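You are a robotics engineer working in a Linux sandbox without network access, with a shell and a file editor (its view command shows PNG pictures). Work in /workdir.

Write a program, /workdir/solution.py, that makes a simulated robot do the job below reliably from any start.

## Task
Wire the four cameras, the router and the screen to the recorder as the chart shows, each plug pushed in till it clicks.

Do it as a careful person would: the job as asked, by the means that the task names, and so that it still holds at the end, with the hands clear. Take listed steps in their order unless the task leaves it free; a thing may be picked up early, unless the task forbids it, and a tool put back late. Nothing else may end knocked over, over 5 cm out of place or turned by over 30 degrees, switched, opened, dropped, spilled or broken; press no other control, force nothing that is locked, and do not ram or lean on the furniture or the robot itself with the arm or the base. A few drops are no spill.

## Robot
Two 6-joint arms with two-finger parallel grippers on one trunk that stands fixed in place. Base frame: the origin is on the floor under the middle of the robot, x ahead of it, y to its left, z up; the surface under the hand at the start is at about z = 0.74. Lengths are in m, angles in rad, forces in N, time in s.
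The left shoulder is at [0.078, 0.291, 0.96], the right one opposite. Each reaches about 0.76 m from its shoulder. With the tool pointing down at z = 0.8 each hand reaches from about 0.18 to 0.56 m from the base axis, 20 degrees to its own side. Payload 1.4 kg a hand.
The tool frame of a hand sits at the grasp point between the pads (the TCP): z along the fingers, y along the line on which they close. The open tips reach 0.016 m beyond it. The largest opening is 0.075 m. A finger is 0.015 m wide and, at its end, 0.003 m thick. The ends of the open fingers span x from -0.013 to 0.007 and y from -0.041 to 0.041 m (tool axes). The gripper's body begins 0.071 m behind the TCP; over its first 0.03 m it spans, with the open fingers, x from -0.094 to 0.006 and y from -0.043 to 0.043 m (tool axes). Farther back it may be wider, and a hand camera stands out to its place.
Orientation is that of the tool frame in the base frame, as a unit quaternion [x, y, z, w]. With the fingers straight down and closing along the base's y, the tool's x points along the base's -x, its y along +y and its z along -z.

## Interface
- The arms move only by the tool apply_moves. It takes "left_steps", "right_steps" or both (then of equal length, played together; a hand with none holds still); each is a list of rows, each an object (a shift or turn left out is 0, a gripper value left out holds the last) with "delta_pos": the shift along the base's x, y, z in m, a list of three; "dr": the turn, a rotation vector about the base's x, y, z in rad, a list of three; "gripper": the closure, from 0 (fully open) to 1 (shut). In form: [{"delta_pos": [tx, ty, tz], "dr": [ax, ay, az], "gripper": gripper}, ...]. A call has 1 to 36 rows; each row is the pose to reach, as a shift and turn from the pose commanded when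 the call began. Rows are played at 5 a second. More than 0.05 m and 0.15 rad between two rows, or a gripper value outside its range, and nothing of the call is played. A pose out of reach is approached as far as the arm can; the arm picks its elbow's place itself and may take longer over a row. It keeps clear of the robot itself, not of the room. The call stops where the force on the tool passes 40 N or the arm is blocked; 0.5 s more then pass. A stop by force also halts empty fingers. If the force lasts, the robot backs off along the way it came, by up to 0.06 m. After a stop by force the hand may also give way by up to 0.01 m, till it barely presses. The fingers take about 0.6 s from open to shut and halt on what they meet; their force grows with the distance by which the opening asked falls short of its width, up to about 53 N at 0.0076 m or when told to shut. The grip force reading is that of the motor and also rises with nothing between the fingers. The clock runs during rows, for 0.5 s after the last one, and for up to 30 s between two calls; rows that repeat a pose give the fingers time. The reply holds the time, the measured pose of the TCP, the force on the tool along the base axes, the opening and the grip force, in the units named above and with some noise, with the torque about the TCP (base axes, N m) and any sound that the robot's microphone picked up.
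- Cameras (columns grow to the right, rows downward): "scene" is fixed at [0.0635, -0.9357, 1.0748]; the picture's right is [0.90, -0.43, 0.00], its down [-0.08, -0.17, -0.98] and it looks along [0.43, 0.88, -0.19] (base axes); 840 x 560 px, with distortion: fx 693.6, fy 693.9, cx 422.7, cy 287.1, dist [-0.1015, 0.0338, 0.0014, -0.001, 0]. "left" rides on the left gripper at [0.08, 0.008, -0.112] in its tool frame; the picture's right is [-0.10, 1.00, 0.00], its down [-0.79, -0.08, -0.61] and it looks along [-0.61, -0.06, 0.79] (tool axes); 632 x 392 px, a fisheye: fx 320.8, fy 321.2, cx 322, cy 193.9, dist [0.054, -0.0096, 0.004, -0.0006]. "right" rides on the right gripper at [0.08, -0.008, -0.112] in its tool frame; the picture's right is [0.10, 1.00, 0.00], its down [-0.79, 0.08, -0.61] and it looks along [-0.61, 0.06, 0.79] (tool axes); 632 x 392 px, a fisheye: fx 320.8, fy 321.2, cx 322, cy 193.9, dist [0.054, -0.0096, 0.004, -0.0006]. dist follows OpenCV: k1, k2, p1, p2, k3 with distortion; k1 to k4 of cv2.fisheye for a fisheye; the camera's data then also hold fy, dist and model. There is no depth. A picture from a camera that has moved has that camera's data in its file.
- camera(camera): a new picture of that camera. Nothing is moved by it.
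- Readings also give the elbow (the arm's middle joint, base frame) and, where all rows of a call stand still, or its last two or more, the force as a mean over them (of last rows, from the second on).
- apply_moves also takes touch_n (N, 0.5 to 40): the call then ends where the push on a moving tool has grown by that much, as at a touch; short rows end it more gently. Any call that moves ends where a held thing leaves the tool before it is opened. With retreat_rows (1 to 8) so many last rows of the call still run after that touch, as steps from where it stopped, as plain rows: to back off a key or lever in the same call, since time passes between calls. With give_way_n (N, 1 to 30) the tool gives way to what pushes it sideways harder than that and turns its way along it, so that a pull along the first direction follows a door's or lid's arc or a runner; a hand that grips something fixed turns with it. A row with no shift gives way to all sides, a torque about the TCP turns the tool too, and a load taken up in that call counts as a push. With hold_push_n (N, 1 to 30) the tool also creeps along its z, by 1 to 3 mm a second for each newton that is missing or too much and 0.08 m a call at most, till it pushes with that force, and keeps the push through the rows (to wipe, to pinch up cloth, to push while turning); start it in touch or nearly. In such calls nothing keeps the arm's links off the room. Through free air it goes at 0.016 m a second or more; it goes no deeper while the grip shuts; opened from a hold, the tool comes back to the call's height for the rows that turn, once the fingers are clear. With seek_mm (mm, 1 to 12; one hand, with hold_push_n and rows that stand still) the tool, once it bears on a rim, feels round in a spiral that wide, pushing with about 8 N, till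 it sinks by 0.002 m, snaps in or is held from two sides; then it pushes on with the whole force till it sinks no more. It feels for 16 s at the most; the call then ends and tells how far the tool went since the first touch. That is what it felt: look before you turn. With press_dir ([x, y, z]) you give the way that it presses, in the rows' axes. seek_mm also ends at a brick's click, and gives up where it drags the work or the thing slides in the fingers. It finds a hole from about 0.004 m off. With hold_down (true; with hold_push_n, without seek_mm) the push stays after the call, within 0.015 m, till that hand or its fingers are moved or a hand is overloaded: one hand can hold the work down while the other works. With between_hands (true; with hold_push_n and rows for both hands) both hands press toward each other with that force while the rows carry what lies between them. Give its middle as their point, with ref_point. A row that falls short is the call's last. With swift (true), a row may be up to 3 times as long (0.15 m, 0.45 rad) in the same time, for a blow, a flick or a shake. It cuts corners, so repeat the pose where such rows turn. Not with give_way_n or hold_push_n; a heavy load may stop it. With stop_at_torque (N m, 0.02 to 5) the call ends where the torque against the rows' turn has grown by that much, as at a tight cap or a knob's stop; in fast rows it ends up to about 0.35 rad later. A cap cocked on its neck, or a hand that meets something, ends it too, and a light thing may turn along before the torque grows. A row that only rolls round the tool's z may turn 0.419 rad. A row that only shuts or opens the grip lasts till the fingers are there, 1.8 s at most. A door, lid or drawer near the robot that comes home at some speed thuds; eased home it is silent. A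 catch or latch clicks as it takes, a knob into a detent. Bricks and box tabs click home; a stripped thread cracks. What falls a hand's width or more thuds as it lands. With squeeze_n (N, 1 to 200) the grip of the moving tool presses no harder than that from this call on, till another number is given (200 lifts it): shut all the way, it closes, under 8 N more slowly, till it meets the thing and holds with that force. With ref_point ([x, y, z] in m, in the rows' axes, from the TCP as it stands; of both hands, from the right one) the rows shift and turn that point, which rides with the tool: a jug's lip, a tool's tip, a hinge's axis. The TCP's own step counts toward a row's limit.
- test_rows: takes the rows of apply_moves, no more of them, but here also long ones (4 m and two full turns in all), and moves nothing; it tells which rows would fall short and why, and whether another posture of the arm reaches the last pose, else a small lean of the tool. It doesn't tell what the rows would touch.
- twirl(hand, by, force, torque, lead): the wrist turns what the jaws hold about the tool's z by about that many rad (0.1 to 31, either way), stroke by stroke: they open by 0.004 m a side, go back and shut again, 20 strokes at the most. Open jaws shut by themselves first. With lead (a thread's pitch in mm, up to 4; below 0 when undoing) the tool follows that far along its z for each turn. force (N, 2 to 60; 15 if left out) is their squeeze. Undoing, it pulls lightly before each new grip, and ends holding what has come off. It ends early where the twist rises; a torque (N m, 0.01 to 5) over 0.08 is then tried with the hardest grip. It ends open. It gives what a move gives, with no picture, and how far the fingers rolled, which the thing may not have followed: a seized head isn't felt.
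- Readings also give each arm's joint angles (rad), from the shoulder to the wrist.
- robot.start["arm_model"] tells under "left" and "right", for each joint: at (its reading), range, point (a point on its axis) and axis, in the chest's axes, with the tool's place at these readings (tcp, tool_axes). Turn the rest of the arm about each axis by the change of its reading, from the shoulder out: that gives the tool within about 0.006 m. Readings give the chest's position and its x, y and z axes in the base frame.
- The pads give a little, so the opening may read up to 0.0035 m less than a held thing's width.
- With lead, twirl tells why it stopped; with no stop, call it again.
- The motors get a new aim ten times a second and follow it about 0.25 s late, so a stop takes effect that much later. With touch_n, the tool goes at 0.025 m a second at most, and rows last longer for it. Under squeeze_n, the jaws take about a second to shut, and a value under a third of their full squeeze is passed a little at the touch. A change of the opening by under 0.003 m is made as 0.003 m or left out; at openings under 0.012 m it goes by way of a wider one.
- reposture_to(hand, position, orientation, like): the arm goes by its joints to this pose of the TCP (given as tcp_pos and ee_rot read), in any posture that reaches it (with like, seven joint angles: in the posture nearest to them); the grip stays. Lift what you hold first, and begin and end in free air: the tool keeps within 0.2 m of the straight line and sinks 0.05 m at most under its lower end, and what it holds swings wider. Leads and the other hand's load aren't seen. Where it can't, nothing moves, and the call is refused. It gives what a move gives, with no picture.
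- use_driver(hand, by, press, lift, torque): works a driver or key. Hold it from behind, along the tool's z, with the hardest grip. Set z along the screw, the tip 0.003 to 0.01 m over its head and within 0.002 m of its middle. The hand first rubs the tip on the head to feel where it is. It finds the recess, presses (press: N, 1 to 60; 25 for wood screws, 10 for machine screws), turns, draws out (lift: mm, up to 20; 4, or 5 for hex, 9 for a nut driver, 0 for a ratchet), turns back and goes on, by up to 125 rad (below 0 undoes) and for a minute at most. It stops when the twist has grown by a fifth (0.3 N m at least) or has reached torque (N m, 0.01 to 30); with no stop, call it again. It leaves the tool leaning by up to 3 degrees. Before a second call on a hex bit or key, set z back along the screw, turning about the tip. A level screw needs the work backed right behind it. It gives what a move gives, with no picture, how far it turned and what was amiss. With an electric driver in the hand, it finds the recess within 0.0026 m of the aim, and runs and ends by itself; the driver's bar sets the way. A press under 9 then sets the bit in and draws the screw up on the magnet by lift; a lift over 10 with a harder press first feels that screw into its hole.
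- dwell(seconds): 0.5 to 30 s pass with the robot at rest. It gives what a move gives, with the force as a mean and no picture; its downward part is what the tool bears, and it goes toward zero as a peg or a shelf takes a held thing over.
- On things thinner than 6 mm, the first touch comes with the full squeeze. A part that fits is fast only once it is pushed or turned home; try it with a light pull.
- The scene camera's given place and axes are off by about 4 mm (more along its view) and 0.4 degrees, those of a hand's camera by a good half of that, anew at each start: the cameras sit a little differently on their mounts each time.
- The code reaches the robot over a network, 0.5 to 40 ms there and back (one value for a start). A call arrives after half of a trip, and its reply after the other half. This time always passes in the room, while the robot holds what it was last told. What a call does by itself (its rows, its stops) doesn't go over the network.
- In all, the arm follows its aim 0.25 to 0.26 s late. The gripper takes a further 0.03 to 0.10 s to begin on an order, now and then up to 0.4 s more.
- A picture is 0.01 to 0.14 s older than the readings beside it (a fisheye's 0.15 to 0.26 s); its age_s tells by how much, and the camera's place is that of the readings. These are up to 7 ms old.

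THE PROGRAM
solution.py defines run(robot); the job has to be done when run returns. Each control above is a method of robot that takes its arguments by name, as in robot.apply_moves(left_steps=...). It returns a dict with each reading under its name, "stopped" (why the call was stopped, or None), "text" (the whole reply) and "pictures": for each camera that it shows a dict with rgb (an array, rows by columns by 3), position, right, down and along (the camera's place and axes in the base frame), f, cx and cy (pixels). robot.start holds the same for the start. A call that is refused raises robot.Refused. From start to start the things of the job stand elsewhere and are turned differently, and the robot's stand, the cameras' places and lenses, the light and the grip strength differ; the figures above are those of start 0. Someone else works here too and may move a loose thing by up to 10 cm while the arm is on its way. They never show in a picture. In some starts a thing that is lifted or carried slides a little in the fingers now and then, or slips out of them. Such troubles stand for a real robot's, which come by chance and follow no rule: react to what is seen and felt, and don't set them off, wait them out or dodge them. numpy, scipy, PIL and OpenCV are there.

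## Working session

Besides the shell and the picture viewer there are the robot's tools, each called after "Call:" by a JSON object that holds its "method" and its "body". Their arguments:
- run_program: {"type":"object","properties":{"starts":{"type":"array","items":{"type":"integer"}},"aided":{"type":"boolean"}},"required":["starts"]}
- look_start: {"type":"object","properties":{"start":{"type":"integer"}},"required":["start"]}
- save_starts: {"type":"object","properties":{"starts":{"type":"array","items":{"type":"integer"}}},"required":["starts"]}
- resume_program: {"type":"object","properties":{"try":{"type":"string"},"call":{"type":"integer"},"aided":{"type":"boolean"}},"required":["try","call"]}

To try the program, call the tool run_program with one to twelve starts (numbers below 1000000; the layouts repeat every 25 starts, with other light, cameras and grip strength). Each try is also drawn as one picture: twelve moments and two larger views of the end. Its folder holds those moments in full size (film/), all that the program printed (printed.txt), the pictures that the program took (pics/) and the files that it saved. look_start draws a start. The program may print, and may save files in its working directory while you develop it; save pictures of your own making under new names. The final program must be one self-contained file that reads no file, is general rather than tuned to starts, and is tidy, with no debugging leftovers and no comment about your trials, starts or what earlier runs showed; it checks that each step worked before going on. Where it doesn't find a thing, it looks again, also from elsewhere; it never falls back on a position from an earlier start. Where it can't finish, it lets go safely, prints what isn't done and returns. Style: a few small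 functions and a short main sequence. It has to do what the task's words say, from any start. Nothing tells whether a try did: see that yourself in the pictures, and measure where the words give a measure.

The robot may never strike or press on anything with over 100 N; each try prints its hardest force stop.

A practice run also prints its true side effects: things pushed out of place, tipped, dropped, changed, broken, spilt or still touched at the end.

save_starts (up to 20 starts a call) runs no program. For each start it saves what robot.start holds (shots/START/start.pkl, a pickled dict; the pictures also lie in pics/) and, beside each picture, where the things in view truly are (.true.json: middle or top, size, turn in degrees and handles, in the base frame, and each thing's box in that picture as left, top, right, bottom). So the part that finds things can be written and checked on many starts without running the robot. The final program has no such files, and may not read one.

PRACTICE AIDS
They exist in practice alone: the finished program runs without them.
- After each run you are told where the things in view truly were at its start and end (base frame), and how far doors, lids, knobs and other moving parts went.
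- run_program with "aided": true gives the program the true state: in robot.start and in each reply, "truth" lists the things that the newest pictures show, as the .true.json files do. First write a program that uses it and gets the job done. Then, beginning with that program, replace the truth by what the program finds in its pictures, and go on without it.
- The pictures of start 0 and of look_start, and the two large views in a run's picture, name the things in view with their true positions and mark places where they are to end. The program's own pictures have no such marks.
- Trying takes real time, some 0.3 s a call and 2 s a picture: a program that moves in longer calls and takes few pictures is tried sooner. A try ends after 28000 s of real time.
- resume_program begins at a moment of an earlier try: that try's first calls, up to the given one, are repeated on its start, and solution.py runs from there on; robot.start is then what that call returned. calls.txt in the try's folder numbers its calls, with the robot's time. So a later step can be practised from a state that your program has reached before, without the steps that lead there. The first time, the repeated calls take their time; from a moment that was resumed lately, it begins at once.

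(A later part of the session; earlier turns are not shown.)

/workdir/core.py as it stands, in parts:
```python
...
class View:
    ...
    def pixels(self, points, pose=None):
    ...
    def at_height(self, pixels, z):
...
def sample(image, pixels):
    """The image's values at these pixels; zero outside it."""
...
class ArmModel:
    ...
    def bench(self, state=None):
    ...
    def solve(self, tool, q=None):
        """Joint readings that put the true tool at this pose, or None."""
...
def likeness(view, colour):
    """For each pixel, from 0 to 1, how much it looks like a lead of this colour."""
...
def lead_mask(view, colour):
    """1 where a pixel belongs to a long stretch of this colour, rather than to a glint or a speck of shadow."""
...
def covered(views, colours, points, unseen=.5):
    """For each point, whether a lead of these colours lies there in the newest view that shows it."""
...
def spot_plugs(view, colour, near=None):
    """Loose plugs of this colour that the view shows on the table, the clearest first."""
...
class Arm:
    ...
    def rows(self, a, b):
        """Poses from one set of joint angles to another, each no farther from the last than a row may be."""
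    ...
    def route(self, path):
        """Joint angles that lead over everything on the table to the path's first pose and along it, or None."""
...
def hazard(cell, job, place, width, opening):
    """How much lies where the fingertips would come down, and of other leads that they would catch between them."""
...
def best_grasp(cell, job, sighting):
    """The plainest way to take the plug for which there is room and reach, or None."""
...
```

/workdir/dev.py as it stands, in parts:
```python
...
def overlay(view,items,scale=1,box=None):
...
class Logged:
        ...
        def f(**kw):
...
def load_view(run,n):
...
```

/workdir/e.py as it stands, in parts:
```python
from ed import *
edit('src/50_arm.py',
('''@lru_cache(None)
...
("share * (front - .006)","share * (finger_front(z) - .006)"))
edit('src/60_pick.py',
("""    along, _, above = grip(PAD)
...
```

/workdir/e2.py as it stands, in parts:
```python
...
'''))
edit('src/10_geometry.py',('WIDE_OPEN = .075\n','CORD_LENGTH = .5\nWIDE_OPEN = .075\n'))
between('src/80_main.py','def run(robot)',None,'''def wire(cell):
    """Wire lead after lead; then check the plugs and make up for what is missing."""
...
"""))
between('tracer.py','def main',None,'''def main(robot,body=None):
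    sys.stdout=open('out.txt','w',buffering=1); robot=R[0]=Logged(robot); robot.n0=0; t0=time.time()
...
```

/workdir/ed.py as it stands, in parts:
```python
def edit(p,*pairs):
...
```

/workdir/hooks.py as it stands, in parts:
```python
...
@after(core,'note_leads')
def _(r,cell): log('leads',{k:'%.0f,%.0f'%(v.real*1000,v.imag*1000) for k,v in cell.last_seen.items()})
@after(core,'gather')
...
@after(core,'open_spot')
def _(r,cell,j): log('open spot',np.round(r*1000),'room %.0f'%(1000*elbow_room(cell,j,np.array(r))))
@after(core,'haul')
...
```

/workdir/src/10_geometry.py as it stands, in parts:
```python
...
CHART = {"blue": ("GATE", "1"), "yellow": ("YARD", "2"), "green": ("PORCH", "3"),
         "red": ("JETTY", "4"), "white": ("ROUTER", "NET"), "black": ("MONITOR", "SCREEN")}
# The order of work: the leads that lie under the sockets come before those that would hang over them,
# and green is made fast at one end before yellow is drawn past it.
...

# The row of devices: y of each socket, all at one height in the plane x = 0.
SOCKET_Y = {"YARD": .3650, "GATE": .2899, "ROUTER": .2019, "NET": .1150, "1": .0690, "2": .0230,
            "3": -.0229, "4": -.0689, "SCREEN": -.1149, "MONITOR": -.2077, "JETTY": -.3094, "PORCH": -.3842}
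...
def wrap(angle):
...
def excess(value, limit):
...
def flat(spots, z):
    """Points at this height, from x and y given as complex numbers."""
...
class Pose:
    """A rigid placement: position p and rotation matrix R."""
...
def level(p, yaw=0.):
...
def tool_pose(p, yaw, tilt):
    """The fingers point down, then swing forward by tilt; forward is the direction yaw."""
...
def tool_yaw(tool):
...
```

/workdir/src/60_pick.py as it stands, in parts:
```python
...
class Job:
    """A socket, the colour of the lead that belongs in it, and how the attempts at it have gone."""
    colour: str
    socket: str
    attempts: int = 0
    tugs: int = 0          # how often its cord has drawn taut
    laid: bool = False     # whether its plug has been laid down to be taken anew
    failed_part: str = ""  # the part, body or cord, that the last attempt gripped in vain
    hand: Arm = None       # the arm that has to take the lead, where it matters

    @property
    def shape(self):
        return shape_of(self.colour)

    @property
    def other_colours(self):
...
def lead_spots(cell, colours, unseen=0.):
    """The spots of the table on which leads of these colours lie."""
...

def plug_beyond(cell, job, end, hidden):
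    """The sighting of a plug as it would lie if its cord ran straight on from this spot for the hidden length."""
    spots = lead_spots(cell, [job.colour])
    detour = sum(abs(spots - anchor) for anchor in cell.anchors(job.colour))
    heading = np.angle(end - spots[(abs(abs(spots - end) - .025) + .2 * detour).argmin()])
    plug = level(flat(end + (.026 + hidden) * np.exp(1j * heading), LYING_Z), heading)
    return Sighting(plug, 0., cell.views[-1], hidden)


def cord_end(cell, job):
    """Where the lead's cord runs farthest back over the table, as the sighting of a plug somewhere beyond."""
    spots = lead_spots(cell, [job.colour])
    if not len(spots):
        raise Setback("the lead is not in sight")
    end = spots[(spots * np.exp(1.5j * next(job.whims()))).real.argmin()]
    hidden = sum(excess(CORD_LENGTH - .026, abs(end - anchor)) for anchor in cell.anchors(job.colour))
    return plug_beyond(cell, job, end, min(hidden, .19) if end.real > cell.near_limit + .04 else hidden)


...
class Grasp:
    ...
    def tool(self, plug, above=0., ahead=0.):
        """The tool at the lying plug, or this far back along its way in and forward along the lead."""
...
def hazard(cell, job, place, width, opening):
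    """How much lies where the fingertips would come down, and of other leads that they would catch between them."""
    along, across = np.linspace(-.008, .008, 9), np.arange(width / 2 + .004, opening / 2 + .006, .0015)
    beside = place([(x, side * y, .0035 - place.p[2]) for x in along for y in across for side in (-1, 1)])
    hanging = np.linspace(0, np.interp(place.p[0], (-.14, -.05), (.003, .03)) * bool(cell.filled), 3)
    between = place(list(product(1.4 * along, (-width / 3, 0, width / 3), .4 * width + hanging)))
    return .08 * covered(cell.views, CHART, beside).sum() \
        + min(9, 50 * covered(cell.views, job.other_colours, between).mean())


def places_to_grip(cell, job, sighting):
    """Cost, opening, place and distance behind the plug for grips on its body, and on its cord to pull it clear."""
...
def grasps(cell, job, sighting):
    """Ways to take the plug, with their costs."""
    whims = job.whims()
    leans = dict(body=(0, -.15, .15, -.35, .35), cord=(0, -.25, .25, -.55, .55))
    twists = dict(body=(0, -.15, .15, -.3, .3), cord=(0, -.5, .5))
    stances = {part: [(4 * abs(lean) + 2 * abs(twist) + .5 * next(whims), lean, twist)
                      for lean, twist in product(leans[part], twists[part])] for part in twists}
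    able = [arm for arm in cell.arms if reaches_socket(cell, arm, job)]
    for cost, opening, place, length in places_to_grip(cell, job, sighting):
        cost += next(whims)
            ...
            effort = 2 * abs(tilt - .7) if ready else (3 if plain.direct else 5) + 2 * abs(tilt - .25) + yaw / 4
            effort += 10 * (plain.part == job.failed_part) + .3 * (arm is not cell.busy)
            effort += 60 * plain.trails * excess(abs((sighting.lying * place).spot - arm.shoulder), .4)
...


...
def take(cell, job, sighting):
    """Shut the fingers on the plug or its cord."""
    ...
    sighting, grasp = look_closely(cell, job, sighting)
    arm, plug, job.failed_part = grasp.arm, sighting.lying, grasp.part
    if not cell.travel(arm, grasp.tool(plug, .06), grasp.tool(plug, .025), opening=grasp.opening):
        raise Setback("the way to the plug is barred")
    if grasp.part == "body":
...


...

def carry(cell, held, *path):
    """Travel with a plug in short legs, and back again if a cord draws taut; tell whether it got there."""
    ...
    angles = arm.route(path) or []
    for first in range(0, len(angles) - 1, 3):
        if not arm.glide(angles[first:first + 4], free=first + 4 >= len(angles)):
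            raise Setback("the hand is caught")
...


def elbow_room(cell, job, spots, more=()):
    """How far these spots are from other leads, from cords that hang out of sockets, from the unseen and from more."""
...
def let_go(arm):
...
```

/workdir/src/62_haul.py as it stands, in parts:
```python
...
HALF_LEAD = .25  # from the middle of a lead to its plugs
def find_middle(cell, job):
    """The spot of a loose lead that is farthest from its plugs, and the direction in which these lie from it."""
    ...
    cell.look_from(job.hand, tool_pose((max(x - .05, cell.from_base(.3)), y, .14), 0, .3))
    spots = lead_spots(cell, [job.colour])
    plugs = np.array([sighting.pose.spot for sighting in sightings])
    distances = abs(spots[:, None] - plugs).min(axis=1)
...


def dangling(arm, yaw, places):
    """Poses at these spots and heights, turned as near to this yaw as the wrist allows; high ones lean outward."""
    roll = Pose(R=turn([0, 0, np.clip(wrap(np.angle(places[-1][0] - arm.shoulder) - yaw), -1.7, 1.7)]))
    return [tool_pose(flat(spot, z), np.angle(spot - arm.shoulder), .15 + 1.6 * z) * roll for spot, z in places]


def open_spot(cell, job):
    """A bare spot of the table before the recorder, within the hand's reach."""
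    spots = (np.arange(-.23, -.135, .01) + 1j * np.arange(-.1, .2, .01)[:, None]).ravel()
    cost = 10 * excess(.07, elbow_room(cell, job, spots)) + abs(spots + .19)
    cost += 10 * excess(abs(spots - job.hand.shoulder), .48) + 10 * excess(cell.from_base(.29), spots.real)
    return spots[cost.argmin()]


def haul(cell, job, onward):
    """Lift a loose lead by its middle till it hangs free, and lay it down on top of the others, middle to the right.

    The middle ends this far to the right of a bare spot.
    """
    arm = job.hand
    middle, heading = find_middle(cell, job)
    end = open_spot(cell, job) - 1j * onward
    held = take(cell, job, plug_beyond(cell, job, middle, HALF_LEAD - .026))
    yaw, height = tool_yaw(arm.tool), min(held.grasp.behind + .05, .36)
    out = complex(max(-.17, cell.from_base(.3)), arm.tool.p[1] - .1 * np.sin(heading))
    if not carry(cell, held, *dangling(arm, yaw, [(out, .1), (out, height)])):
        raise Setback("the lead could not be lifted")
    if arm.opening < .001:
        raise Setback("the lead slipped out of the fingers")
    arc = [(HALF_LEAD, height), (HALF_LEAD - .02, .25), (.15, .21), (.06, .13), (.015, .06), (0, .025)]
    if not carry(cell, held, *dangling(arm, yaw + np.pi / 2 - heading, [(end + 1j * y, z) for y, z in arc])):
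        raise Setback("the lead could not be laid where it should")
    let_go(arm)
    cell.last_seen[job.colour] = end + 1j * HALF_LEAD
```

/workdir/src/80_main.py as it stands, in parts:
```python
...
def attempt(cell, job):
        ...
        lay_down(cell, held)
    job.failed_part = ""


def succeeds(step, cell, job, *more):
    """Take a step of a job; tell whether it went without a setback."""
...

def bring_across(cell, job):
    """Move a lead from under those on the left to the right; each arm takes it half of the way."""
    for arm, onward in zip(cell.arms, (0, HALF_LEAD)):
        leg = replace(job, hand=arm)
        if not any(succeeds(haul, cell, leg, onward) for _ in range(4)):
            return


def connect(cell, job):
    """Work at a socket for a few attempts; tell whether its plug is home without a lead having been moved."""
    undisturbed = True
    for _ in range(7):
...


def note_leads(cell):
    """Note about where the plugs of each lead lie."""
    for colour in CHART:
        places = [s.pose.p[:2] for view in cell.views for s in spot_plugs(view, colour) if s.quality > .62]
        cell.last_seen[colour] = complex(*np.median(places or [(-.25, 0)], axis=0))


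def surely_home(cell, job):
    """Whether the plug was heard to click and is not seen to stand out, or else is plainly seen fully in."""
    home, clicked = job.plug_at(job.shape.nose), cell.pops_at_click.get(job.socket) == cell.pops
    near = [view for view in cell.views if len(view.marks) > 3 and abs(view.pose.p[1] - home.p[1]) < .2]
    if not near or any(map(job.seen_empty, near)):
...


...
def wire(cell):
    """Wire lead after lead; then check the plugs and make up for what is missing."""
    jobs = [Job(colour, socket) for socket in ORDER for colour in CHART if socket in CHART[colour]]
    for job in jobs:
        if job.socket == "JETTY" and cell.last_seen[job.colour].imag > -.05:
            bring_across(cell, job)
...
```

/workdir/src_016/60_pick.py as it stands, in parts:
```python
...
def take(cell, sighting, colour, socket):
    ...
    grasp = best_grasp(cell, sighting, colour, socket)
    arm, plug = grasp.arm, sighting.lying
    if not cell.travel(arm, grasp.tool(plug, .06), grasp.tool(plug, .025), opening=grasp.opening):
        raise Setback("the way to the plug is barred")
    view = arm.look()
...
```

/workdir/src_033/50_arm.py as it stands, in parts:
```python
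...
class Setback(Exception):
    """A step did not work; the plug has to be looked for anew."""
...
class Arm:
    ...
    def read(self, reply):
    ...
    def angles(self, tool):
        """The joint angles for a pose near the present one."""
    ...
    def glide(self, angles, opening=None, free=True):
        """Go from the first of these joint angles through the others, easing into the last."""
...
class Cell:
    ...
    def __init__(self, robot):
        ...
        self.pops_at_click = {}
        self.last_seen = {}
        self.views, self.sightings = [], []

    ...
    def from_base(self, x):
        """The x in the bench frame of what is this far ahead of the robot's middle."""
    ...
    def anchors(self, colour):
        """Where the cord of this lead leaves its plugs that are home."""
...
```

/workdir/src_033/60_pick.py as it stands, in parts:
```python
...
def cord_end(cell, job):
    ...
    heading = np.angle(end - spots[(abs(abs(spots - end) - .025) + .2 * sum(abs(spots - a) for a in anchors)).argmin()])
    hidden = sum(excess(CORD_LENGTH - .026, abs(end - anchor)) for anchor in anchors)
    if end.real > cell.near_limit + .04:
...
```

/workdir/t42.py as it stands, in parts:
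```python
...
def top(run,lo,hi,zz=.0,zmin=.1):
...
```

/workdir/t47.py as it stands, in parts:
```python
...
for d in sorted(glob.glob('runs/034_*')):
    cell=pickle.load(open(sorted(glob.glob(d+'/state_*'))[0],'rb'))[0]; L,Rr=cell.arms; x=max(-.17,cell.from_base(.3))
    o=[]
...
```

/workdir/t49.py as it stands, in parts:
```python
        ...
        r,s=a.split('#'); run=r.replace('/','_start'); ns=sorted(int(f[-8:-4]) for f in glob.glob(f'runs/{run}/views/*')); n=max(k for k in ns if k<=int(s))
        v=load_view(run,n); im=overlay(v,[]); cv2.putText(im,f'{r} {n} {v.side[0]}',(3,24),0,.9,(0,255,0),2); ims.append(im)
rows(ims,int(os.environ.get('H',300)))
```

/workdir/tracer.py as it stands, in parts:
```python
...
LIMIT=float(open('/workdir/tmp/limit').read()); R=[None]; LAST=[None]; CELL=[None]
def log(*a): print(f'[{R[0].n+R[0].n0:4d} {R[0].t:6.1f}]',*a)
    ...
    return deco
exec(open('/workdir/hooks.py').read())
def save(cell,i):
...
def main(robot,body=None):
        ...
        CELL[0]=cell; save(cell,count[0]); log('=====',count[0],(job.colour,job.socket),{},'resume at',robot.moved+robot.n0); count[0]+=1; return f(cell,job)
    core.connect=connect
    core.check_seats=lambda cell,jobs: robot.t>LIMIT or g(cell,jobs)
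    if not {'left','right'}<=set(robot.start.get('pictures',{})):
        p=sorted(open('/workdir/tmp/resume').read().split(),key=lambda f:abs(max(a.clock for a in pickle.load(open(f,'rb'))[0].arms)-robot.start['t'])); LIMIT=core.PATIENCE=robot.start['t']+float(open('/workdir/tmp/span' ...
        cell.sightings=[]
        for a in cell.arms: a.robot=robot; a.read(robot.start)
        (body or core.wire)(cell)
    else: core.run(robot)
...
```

View /workdir/tmp/a.png

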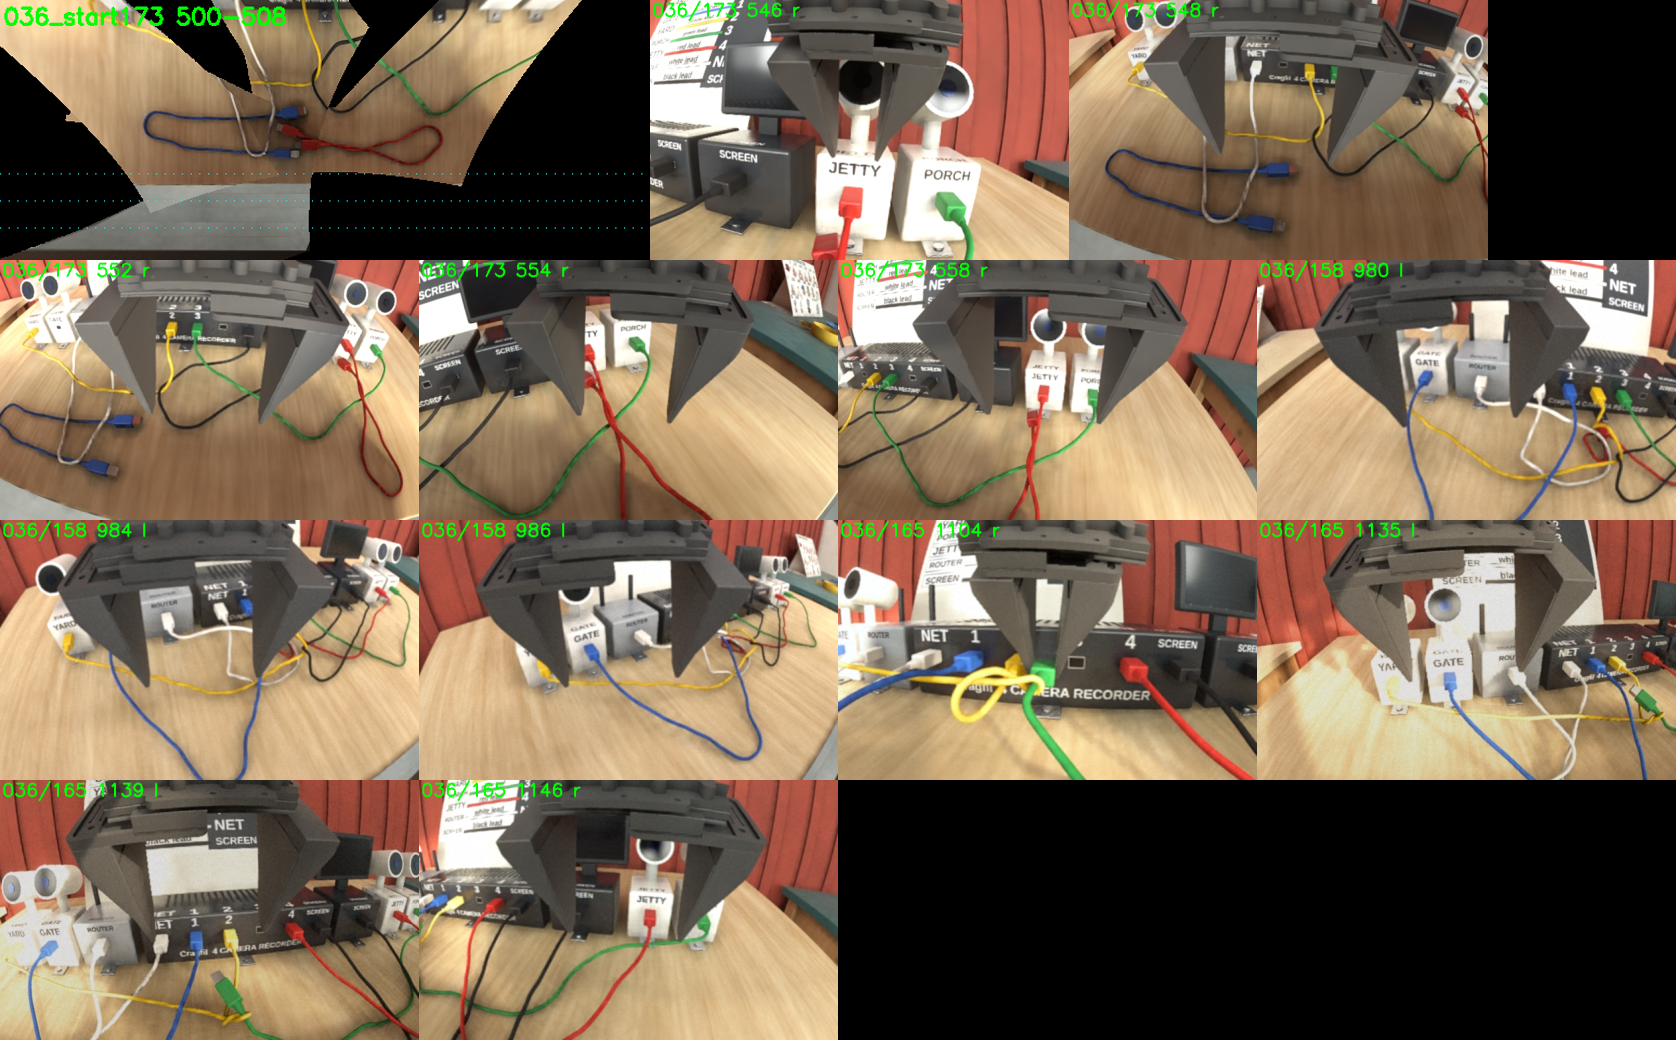

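```bash
cd /workdir && cp -r src src_036 && cat > tmp/e1.py <<'E'
from ed import *
p='src/10_geometry.py'
between(p,'# The order of work','\n# The row of devices','''# The order of work: the leads that lie under the sockets come first, and those that have to cross the others last.
ORDER = "white", "black", "green", "blue", "yellow", "red"
''')
p='src/62_haul.py'
between(p,'def dangling(',None,'''def dangling(arm, yaw, places):
    """Poses at these spots and heights, turned as near to this yaw as the arm allows; high ones lean outward."""
    poses = [tool_pose(flat(spot, z), np.angle(spot - arm.shoulder), .15 + 1.6 * z) for spot, z in places]
    roll = wrap(tool_yaw(poses[-1]) - yaw)
    paths = ([pose * level((0, 0, 0), np.clip(roll, -most, most)) for pose in poses] for most in (1.7, 1.3, .8))
    return next(filter(arm.route, paths), poses)


def open_spot(cell, job, arms):
    """A bare spot of the table before the recorder, within the reach of these arms."""
    spots = (np.arange(-.24, -.135, .01) + 1j * np.arange(-.1, .2, .01)[:, None]).ravel()
    cost = 10 * excess(.07, elbow_room(cell, job, spots)) + abs(spots + .2)
    cost += 10 * excess(cell.from_base(.29), spots.real)
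    cost += 10 * sum(excess(abs(spots - arm.shoulder), .48) for arm in arms)
    return spots[cost.argmin()]


def take_middle(cell, job):
    """Shut the fingers on a loose lead near its middle; returns the hold and the direction of its plugs."""
    middle, heading = find_middle(cell, job)
    halves = [plug_beyond(cell, job, middle, HALF_LEAD - .026, [middle + side * np.exp(1j * heading)])
              for side in (1j, -1j)]
    costs = [min([place[0] for place in places_to_grip(cell, job, half)], default=np.inf) for half in halves]
    return take(cell, job, halves[np.argmin(costs)]), heading


def haul(cell, job, side):
    """Lift a loose lead by its middle till it hangs free, and lay it on top of the others, middle to this side.

    The arm of that side lays the plugs in a bare spot; the other arm lays the middle there.
    """
    arm = job.hand
    held, heading = take_middle(cell, job)
    end = open_spot(cell, job, [arm]) + 1j * side * HALF_LEAD if arm.sign == side else open_spot(cell, job, cell.arms)
    yaw, height = tool_yaw(arm.tool), min(held.grasp.behind + .05, .36)
    out = complex(max(-.17, cell.from_base(.3)), arm.tool.p[1] - .1 * np.sin(heading))
    if not carry(cell, held, *dangling(arm, yaw, [(out, .1), (out, height)]), leg=1):
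        raise Setback("the lead could not be lifted")
    if arm.opening < .001:
        raise Setback("the lead slipped out of the fingers")
    arc = [(HALF_LEAD, height), (HALF_LEAD - .02, .25), (.15, .21), (.06, .13), (.015, .06), (0, .025)]
    yaw -= side * np.pi / 2 + heading
    if not carry(cell, held, *dangling(arm, yaw, [(end - 1j * side * y, z) for y, z in arc])):
        raise Setback("the lead could not be laid where it should")
    let_go(arm)
    cell.last_seen[job.colour] = end - 1j * side * HALF_LEAD


''')
p='src/60_pick.py'
edit(p,('    failed_part: str = ""  # the part, body or cord, that the last attempt gripped in vain','    in_vain: tuple = ()    # the parts, body or cord, that the last attempts gripped in vain'),
('''def plug_beyond(cell, job, end, hidden):
    """The sighting of a plug as it would lie if its cord ran straight on from this spot for the hidden length."""''','''def plug_beyond(cell, job, end, hidden, anchors):
    """The sighting of a plug as it would lie if its cord, coming from the anchors, ran straight on from this end."""'''),
('detour = sum(abs(spots - anchor) for anchor in cell.anchors(job.colour))','detour = sum(abs(spots - anchor) for anchor in anchors)'),
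('''    spots = lead_spots(cell, [job.colour])
    if not len(spots):''','''    spots, anchors = lead_spots(cell, [job.colour]), cell.anchors(job.colour)
    if not len(spots):'''),
('abs(end - anchor)) for anchor in cell.anchors(job.colour))','abs(end - anchor)) for anchor in anchors)'),
('else hidden)\n','else hidden, anchors)\n'),
('''    between = place(list(product(1.4 * along, (-width / 3, 0, width / 3), .4 * width + hanging)))
    return .08 * covered(cell.views, CHART, beside).sum() \\
        + min(9, 50 * covered(cell.views, job.other_colours, between).mean())''',
'''    swept = np.linspace(-.6, .6, 15) * opening if width < .01 else (-width / 3, 0, width / 3)
    between = place(list(product(1.4 * along, swept, .4 * width + hanging)))
    return .08 * covered(cell.views, CHART, beside).sum() \\
        + min(9, .62 * covered(cell.views, job.other_colours, between).sum())'''),
('10 * (plain.part == job.failed_part)','10 * job.in_vain.count(plain.part)'),
('''    arm, plug, job.failed_part = grasp.arm, sighting.lying, grasp.part
''','''    arm, plug = grasp.arm, sighting.lying
    job.in_vain += (grasp.part,)
'''),
('def carry(cell, held, *path):','def carry(cell, held, *path, leg=3):'),
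('''    for first in range(0, len(angles) - 1, 3):
        if not arm.glide(angles[first:first + 4], free=first + 4 >= len(angles)):''','''    for first in range(0, len(angles) - 1, leg):
        if not arm.glide(angles[first:first + leg + 1], free=first + leg + 1 >= len(angles)):'''))
p='src/50_arm.py'
edit(p,('        self.last_seen = {}\n','        self.last_seen, self.astray = {}, set()\n'))
p='src/80_main.py'
edit(p,('job.failed_part = ""','job.in_vain = ()'))
between(p,'def bring_across(','def connect(','''def bring_across(cell, job):
    """Move a lead from under the others to the side of its socket; each arm takes it half of the way."""
    side = np.sign(SOCKET_Y[job.socket])
    cell.astray.discard(job.colour)
    for arm in sorted(cell.arms, key=lambda arm: arm.sign == side):
        leg = replace(job, hand=arm)
        if not any(succeeds(haul, cell, leg, side) for _ in range(5)):
            return


''')
between(p,'def note_leads(','def surely_home(','''def note_leads(cell):
    """Note about where the plugs of each lead lie, and which leads lie on the side away from their device."""
    for colour, (device, _) in CHART.items():
        plugs = [s.lying for view in cell.views for s in spot_plugs(view, colour) if s.quality > .62]
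        ends = [plug([(0, 0, 0), (-HALF_LEAD, 0, 0)]) for plug in plugs or [Pose((-.25, 0, 0))]]
        cell.last_seen[colour], middle = np.median(ends, axis=0) @ (1, 1j, 0)
        if middle.imag * SOCKET_Y[device] < 0:
            cell.astray.add(colour)


''')
edit(p,('''    jobs = [Job(colour, socket) for socket in ORDER for colour in CHART if socket in CHART[colour]]
    for job in jobs:
        if job.socket == "JETTY" and cell.last_seen[job.colour].imag > -.05:''','''    jobs = [Job(colour, socket) for colour in ORDER for socket in CHART[colour]]
    for job in jobs:
        if job.colour in cell.astray:'''))
edit('hooks.py',("def _(r,cell,j): log('open spot'","def _(r,cell,j,a): log('open spot'"),
("def _(r,cell): log('leads',","def _(r,cell): log('astray',cell.astray); log('leads',"))
edit('tracer.py',("    core.connect=connect\n","""    core.connect=connect
    h=core.bring_across
    def across(cell,job):
        if robot.t>LIMIT: return
        CELL[0]=cell; save(cell,count[0]); log('=====',count[0],(job.colour,'ACROSS'),{},'resume at',robot.moved+robot.n0); count[0]+=1; return h(cell,job)
    core.bring_across=across
"""))
E
python3 -c "exec(open('tmp/e1.py').read())"; sh build.sh; python3 smoke.py -l; cat sm.sh; cat t43.py; cat build.sh; head -c 300 src/65_regrip.py
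```

```text
#!/bin/sh
# sm.sh run : one line per connect
awk '/=====/{if(l)print l; l=$0; sub(/\{\}.*/,"",l); sub(/=====/,"",l); g=""} /grasp/{g=$0; sub(/.*grasp /,"",g); sub(/ leeway.*/,"",g); gsub(/ +/," ",g); sub(/ l-?[0-9].*/,"",g); gsub(/\. /," ",g); gsub(/\.\]/,"]",g); sub(/ at /,"",g)} /\] shut/{l=l" |"g; g=""} /PLUGGED/{l=l" OK"} /REPRESSED/{l=l" re OK"} /REGRIP True/{l=l" R"} /REGRIP False/{l=l" r-"} /SHELTERED/{l=l" S"} /FAILED/{l=l" F"} /\] laid/{l=l" L"} /lead to/{s=$0; sub(/.*: /,"",s); if(g){l=l" |"g; g=""}; n=split(s,w," "); l=l" !"w[n-1]"_"w[n]} END{print l}' runs/$1/out.txt
# offline: plan take + lay for recorded moments
from dev import *
from dbg import rows
import glob,core
ims=[]
cases=[a.split(':') for a in sys.argv[1:]]
for run,st,span,c,so in cases:
  run=run.replace('/','_start'); lo,hi=map(int,span.split('-'))
  cell=pickle.load(open(f'runs/{run}/state_{st}.pkl','rb'))[0]
  N=[k for k in sorted(int(f[-8:-4]) for f in glob.glob(f'runs/{run}/views/*')) if lo<=k<=hi]
  cell.views=[load_view(run,k) for k in N]
  sp=np.arange(-.42,.02,.002)+1j*np.arange(-.55,.55,.002)[:,None]
  im=np.dstack([covered(cell.views,cs,flat(sp,.003))*255 for cs in (CHART,[c],[c])]).astype(np.uint8)
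  px=lambda p:(int((p[0]+.42)/.002),int((p[1]+.55)/.002))
  cell.sightings=S=distinct([s for v in cell.views for s in spot_plugs(v,c)])[:len(set(CHART[c])-cell.filled)]
  for att in (0,3,5):
     job=Job(c,so,attempts=att); t=time.time()
     s=S[att%len(S)] if S else cord_end(cell,job)
     g=best_grasp(cell,job,s); cell.last_seen[c]=s.pose.spot
     if not g: s=cord_end(cell,job); g=best_grasp(cell,job,s)
     if not g: print(run,'no grasp',s.pose.p); continue
     t1=time.time(); h=Held(job,g,s.lying,(g.place*g.grip).inverse())
     try: w=way_down(cell,h)
     except Setback as e: print(run,e,g.behind); continue
     print(run,c,so,(s.pose.p[:2]*1000).round(),'%.0f'%np.degrees(s.pose.heading),g.arm.side,'b %.3f'%g.behind,(g.tool(s.lying).p*1000).round(),g.tilt,'%.0f'%g.yaw,g.lean,g.twist,g.opening,'%.1fs'%(t1-t),'lay',(w[0].p*1000).round(),(w[-1].p*1000).round(),'%.0f'%np.degrees(wrap(tool_yaw(w[-1])-g.yaw)),'%.1fs'%(time.time()-t1))
     e=w[-1].spot+max(.03,g.behind)*np.exp(1j*(tool_yaw(w[-1])-g.yaw))
     cv2.arrowedLine(im,px(w[-1].p),px((e.real,e.imag)),(0,0,255),1); cv2.circle(im,px(g.tool(s.lying).p),4,(0,255,0))
  ims.append(im.transpose(1,0,2)[::-1,::-1].copy())
rows(ims,220)
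python3 -c "
import glob
open('/workdir/core.py','w').write('\n\n\n'.join(open(f).read().strip('\n') for f in sorted(glob.glob('/workdir/src/*.py')))+'\n')"


# ---------------------------------------------------------------- taking a plug anew, with the other hand's help

LOOSE = .036  # an opening in which a plug can be turned


def end_on(helper, roll, back=0.):
    """The helper's tool in the frame of a plug whose nose it holds; without roll it holdsmoke ok
```

```bash
cd /workdir && cat > t51.py <<'E'
from t42 import *
import core,re
ims=[]
for d in sorted(glob.glob('runs/036_*')):
    run=d[5:]; L=open(d+'/out.txt').read().split('\n'); N=sorted(int(f[-8:-4]) for f in glob.glob(d+'/views/*'))
    sts=sorted(int(f.split('_')[-1][:-4]) for f in glob.glob(d+'/state_*'))
    cell=pickle.load(open(f'{d}/state_{sts[7]}.pkl','rb'))[0]; cell.astray=set()
    if len(sys.argv)>1:
        cell.views=[load_view(run,k) for k in N if k<=21]; note_leads(cell); print(run,cell.astray); continue
    for l in [l for l in L if '] middle' in l][:2 if run[-3:] in '166 158' else 1]:
        n=int(l[1:5]); cell.views=[load_view(run,k) for k in N if n-9<=k<=n+2]
        arm=cell.arms['right' in l]; mid=complex(l.split()[-2])/1000; hd=np.radians(float(l.split()[-1]))
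        job=Job('red','JETTY',hand=arm)
        core.find_middle=lambda c,j:(mid,hd); core.take=lambda c,j,s:s
        s,_=core.take_middle(cell,job); g=best_grasp(cell,job,s)
        im=cv2.resize(top(run,n-9,n+2),None,fx=2,fy=2); px=lambda p:(int((.6-p[1])*1000),int((.02-p[0])*1000))
        if g:
            P=s.lying*g.place*level((0,0,0),g.twist); print(run,'%.3f'%g.behind,g.opening,'%.1f'%hazard(cell,job,s.lying*g.place,.007,g.opening))
            for sd in (-1,1): cv2.line(im,px(P((-.007,sd*g.opening/2,0))),px(P((.007,sd*g.opening/2,0))),(255,0,255),2)
        else: print(run,'none')
        c=px((mid.real,mid.imag)); cv2.circle(im,c,3,(0,255,0)); im=im[:360,max(0,c[0]-140):][:,:400].copy(); cv2.putText(im,run[-3:],(3,350),0,.9,(0,255,0),2); ims.append(im)
if ims: rows(ims,300)
E
python3 t51.py a; python3 t51.py; cat > t48.py <<'E'
from dev import *
import glob
for d in sorted(glob.glob('runs/034_*')):
  cell=pickle.load(open(sorted(glob.glob(d+'/state_*'))[0],'rb'))[0]; L,Rr=cell.arms; o=[]; y0b=-L.model.bench().p[1]
  for arm,y0,y1,heading,side in ((L,.5,y0b,-1.7,-1),(Rr,-.1,-.22,1.5,-1),(Rr,-.5,y0b,1.6,1),(Rr,-.4,y0b+.1,1.3,1),(L,.2,.3,-1.5,1),(L,.1,.42,-1.5,1),(L,.1,.2,-1.5,1)):
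    x=max(-.17,cell.from_base(.3)); end=complex(max(-.24,cell.from_base(.29)),y1); height=.36; s=''
    for yd in range(-180,180,45):
        yaw=np.radians(yd)
        arm.model.q=arm.model.solve(tool_pose((x,y0,.1),np.angle(complex(x,y0)-arm.shoulder),.3))
        up=dangling(arm,yaw,[(complex(x,y0),.1),(complex(x,y0),height)])
        r=arm.route(up)
        if not r: s+='u'; continue
        arm.model.q=r[-1]
        arc = [(HALF_LEAD, height), (HALF_LEAD - .02, .25), (.15, .21), (.06, .13), (.015, .06), (0, .025)]
        s+='.x'[not arm.route(dangling(arm, yaw -side* np.pi / 2 - heading, [(end - 1j*side * y, z) for y, z in arc]))]
    o.append(s)
  print(d[-3:],*o)
E
python3 t48.py
```

```text
036_start152 {'red', 'yellow'}
036_start158 {'red', 'yellow'}
036_start160 {'red', 'yellow'}
036_start161 {'red', 'yellow'}
036_start163 {'red', 'yellow'}
036_start165 {'red', 'yellow'}
036_start166 {'red', 'yellow'}
036_start168 {'red', 'yellow'}
036_start170 {'red', 'yellow'}
036_start172 {'red', 'yellow'}
036_start173 {'red', 'yellow'}
036_start174 {'red', 'yellow'}
036_start152 0.262 0.042 0.0
036_start158 0.286 0.042 0.0
036_start158 0.274 0.042 0.0
036_start160 0.262 0.042 0.0
036_start161 0.262 0.022 0.0
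036_start163 0.274 0.042 1.0
036_start165 0.262 0.042 0.0
036_start166 0.262 0.042 0.0
036_start166 0.274 0.042 0.0
036_start168 0.262 0.042 0.0
036_start170 0.262 0.042 0.0
036_start172 0.262 0.042 0.0
036_start173 0.262 0.042 0.2
036_start174 0.286 0.042 0.0
127 ........ ........ ........ ........ ........ ........ ........
133 ........ ........ ........ ........ ........ ........ ...xx...
135 ........ ........ ........ ........ ........ ........ ........
136 ........ ........ ........ ........ ........ ........ ........
138 ........ ........ ........ ........ ........ ........ ........
140 ........ ........ ........ ........ ........ ........ ........
141 ........ ........ ........ ........ ........ ........ ..xxx...
143 ........ ........ ........ ........ ........ ........ ........
145 ........ ...xx... ........ ........ ........ ........ xxxxxxxx
147 ........ ........ ........ ........ ........ ........ ........
148 ........ ........ ........ ........ ........ ........ ........
149 ........ ........ ........ ........ ........ ........ ........
```

View /workdir/tmp/a.png

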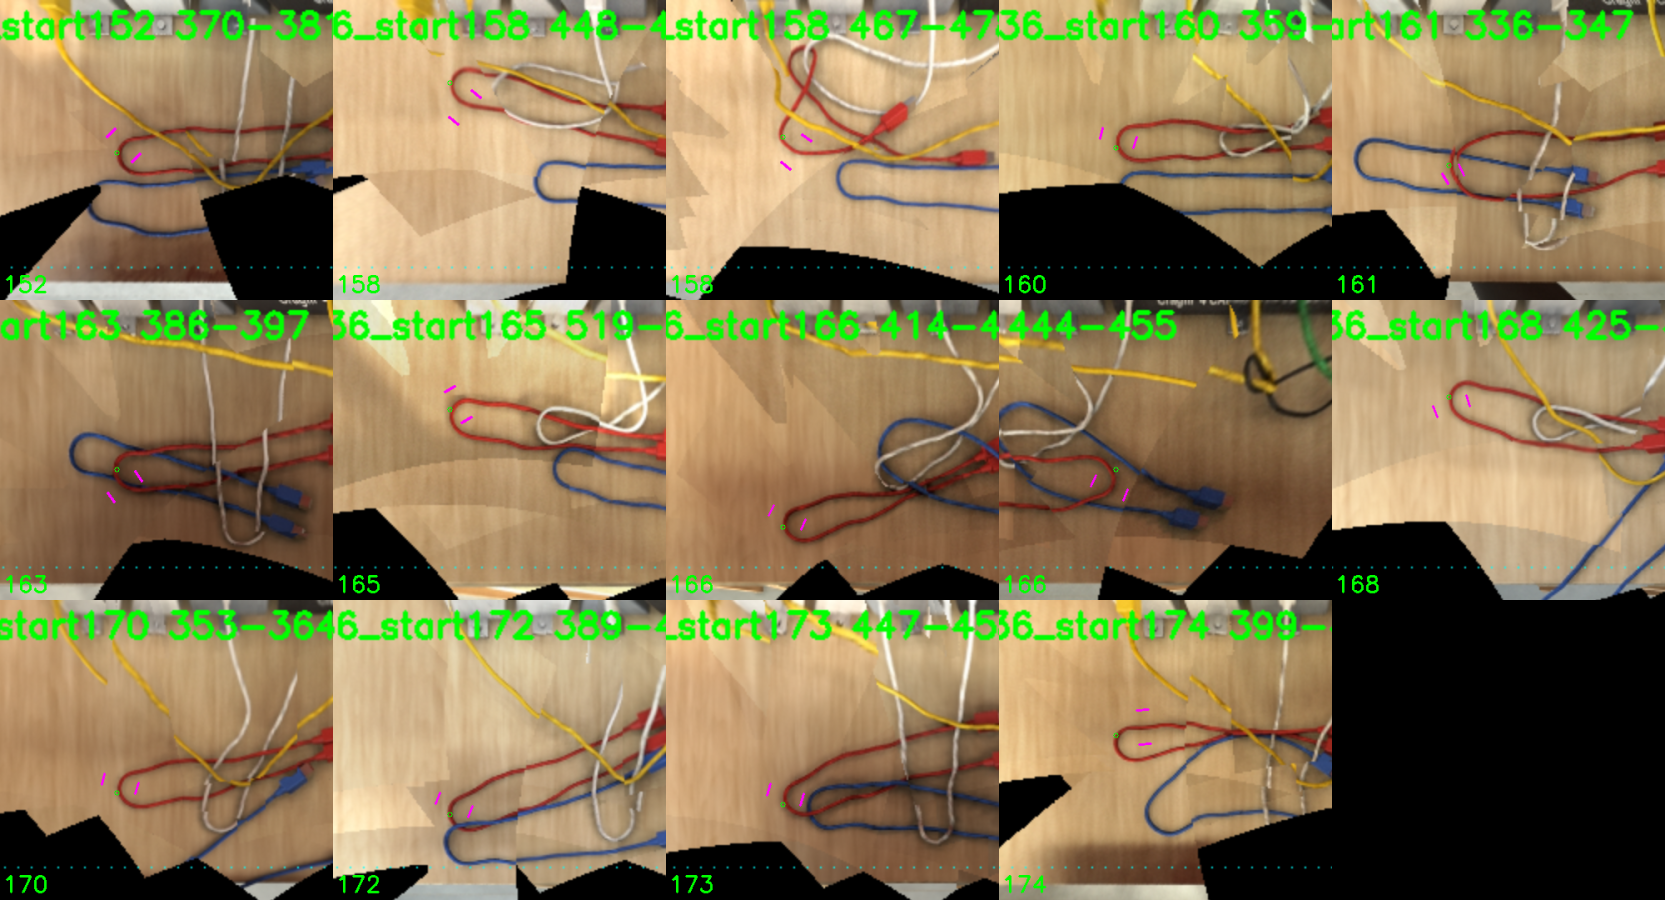

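```bash
cd /workdir && cat > t52.py <<'E'
from t42 import *
ims=[]
C=dict(blue=(255,80,0),green=(0,255,0),red=(0,0,255),yellow=(0,255,255),white=(255,255,255),black=(255,0,255))
for a in sys.argv[1:]:
    r,s=a.split('#'); run=r.replace('/','_start'); ns=sorted(int(f[-8:-4]) for f in glob.glob(f'runs/{run}/views/*')); n=max(k for k in ns if k<=int(s))
    v=load_view(run,n); im=overlay(v,[]); cv2.putText(im,f'{r} {n} {v.side[0]}',(3,24),0,.9,(0,255,0),2); m=im//3
    for c,k in C.items(): m[lead_mask(v,c)>.5]=k
    ims+=[im,m]
rows(ims,260)
E
python3 t52.py 036/163#395 036/163#397 036/173#458 036/166#455 036/172#400 036/158#478 036/174#410 036/152#381
```

```text
(no output)
```

View /workdir/tmp/a.png

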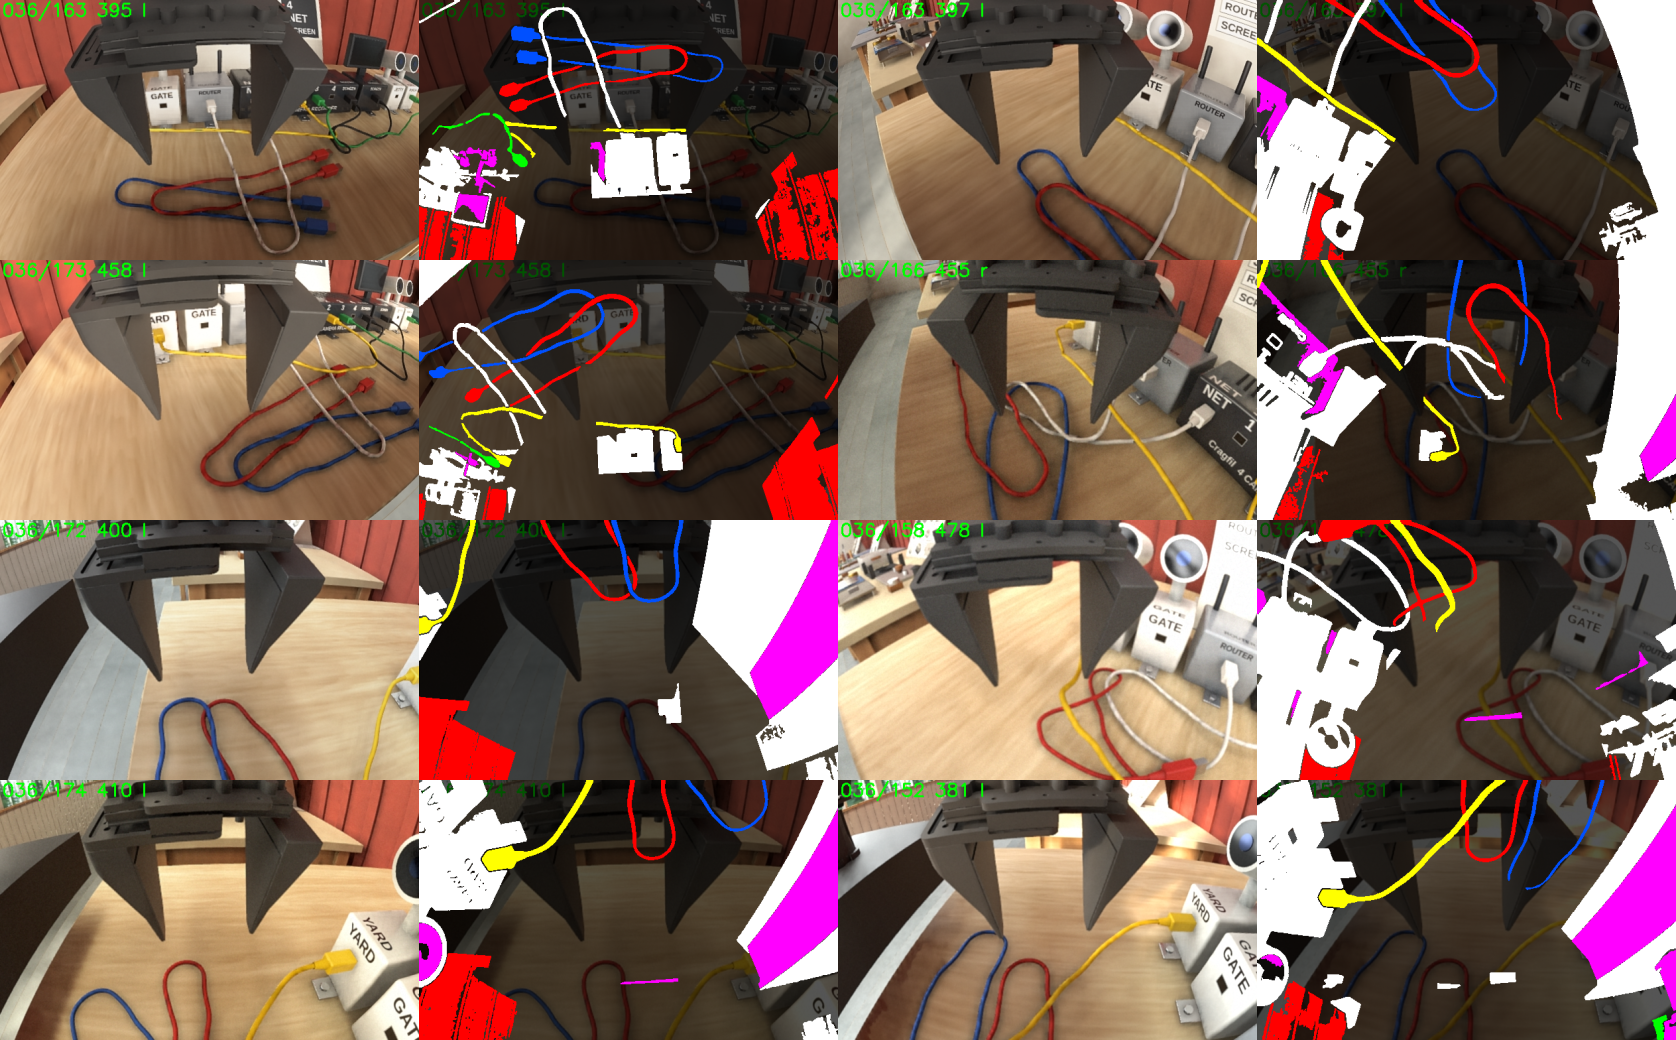

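```bash
cd /workdir && grep -n "def hazard" -A10 core.py; cat > t53.py <<'E'
from t42 import *
import core
d='runs/036_start163';run=d[5:]
sts=sorted(int(f.split('_')[-1][:-4]) for f in glob.glob(d+'/state_*'))
cell=pickle.load(open(f'{d}/state_{sts[7]}.pkl','rb'))[0]; cell.views=[load_view(run,k) for k in (395,397)]
job=Job('red','JETTY',hand=cell.arms[0]); core.find_middle=lambda c,j:(-.183+.303j,-1.45); core.take=lambda c,j,s:s
s,_=core.take_middle(cell,job)
for c,o,p,l in places_to_grip(cell,job,s): print('%.1f'%c,o,((s.lying*p).p*1000).round(),'%.0f'%np.degrees((s.lying*p).heading),'%.3f'%l)
g=best_grasp(cell,job,s); P=s.lying*g.place; v=cell.views[-1]; im=v.rgb[:,:,::-1].copy()
for q in v.pixels(P(list(product(np.linspace(-.011,.011,9),np.linspace(-.6,.6,15)*.042,[.003])))): cv2.circle(im,tuple(q.astype(int)),0,(0,255,0))
rows([im],600)
E
python3 t53.py
```

```text
1280:def hazard(cell, job, place, width, opening):
1281-    """How much lies where the fingertips would come down, and of other leads that they would catch between them."""
1282-    along, across = np.linspace(-.008, .008, 9), np.arange(width / 2 + .004, opening / 2 + .006, .0015)
1283-    beside = place([(x, side * y, .0035 - place.p[2]) for x in along for y in across for side in (-1, 1)])
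1284-    hanging = np.linspace(0, np.interp(place.p[0], (-.14, -.05), (.003, .03)) * bool(cell.filled), 3)
1285-    swept = np.linspace(-.6, .6, 15) * opening if width < .01 else (-width / 3, 0, width / 3)
1286-    between = place(list(product(1.4 * along, swept, .4 * width + hanging)))
1287-    return .08 * covered(cell.views, CHART, beside).sum() \
1288-        + min(9, .62 * covered(cell.views, job.other_colours, between).sum())
1289-
1290-
16.4 0.042 [-195.  300.    3.] 13 0.262
16.5 0.022 [-195.  300.    3.] 13 0.262
7.1 0.042 [-204.  293.    3.] 37 0.274
7.8 0.022 [-204.  293.    3.] 37 0.274
9.0 0.042 [-209.  282.    3.] 65 0.286
10.1 0.022 [-209.  282.    3.] 65 0.286
13.2 0.042 [-209.  270.    3.] 92 0.298
16.0 0.022 [-209.  270.    3.] 92 0.298
12.4 0.042 [-207.  258.    3.] 98 0.310
16.1 0.022 [-207.  258.    3.] 98 0.310
15.9 0.042 [-206.  246.    3.] 98 0.322
16.4 0.022 [-206.  246.    3.] 98 0.322
16.6 0.042 [-205.  234.    3.] 94 0.334
17.1 0.022 [-205.  234.    3.] 94 0.334
18.8 0.042 [-204.  223.    3.] 96 0.346
18.2 0.022 [-204.  223.    3.] 96 0.346
20.8 0.042 [-203.  211.    3.] 95 0.358
19.1 0.022 [-203.  211.    3.] 95 0.358
20.1 0.042 [-200.  199.    3.] 100 0.370
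18.4 0.022 [-200.  199.    3.] 100 0.370
24.1 0.042 [-198.  187.    3.] 102 0.382
20.8 0.022 [-198.  187.    3.] 102 0.382
```

View /workdir/tmp/a.png

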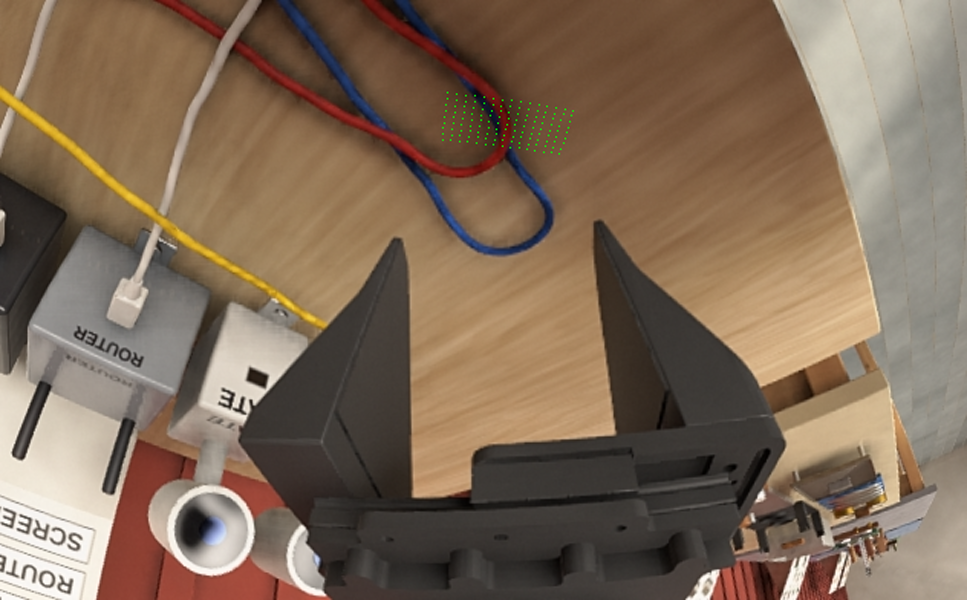

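```bash
cd /workdir && cat > t54.py <<'E'
from t42 import *
import random
random.seed(1); fs=random.sample(glob.glob('runs/036_*/views/*'),260); ims={c:[] for c in ('blue','green','red','yellow')}
for f in fs:
    v=load_view(f.split('/')[1],int(f[-8:-4]))
    if v.pose.p[2]<.14: continue
    for c in ims:
        mask=cv2.morphologyEx((likeness(v,c)*v.clear>.4).astype(np.uint8),cv2.MORPH_OPEN,np.ones((2,2)))
        _,lab,box,cen=cv2.connectedComponentsWithStats(mask)
        for b,ce in zip(box[1:],cen[1:]):
            p=v.at_height(ce,.003)
            if 10<np.hypot(*b[2:4])<=35 and -.31<p[0]<-.03 and abs(p[1])<.54 and np.linalg.norm(p-v.pose.p)<.45:
                im=cv2.resize(cv2.getRectSubPix(v.rgb[:,:,::-1].copy(),(40,40),tuple(ce)),(80,80)); cv2.putText(im,c[0],(1,10),0,.4,(0,0,0)); ims[c].append(im)
print({c:len(x) for c,x in ims.items()}); rows(sum((x[:42] for x in ims.values()),[]),80)
E
python3 t54.py
```

```text
{'blue': 64, 'green': 50, 'red': 75, 'yellow': 39}
```

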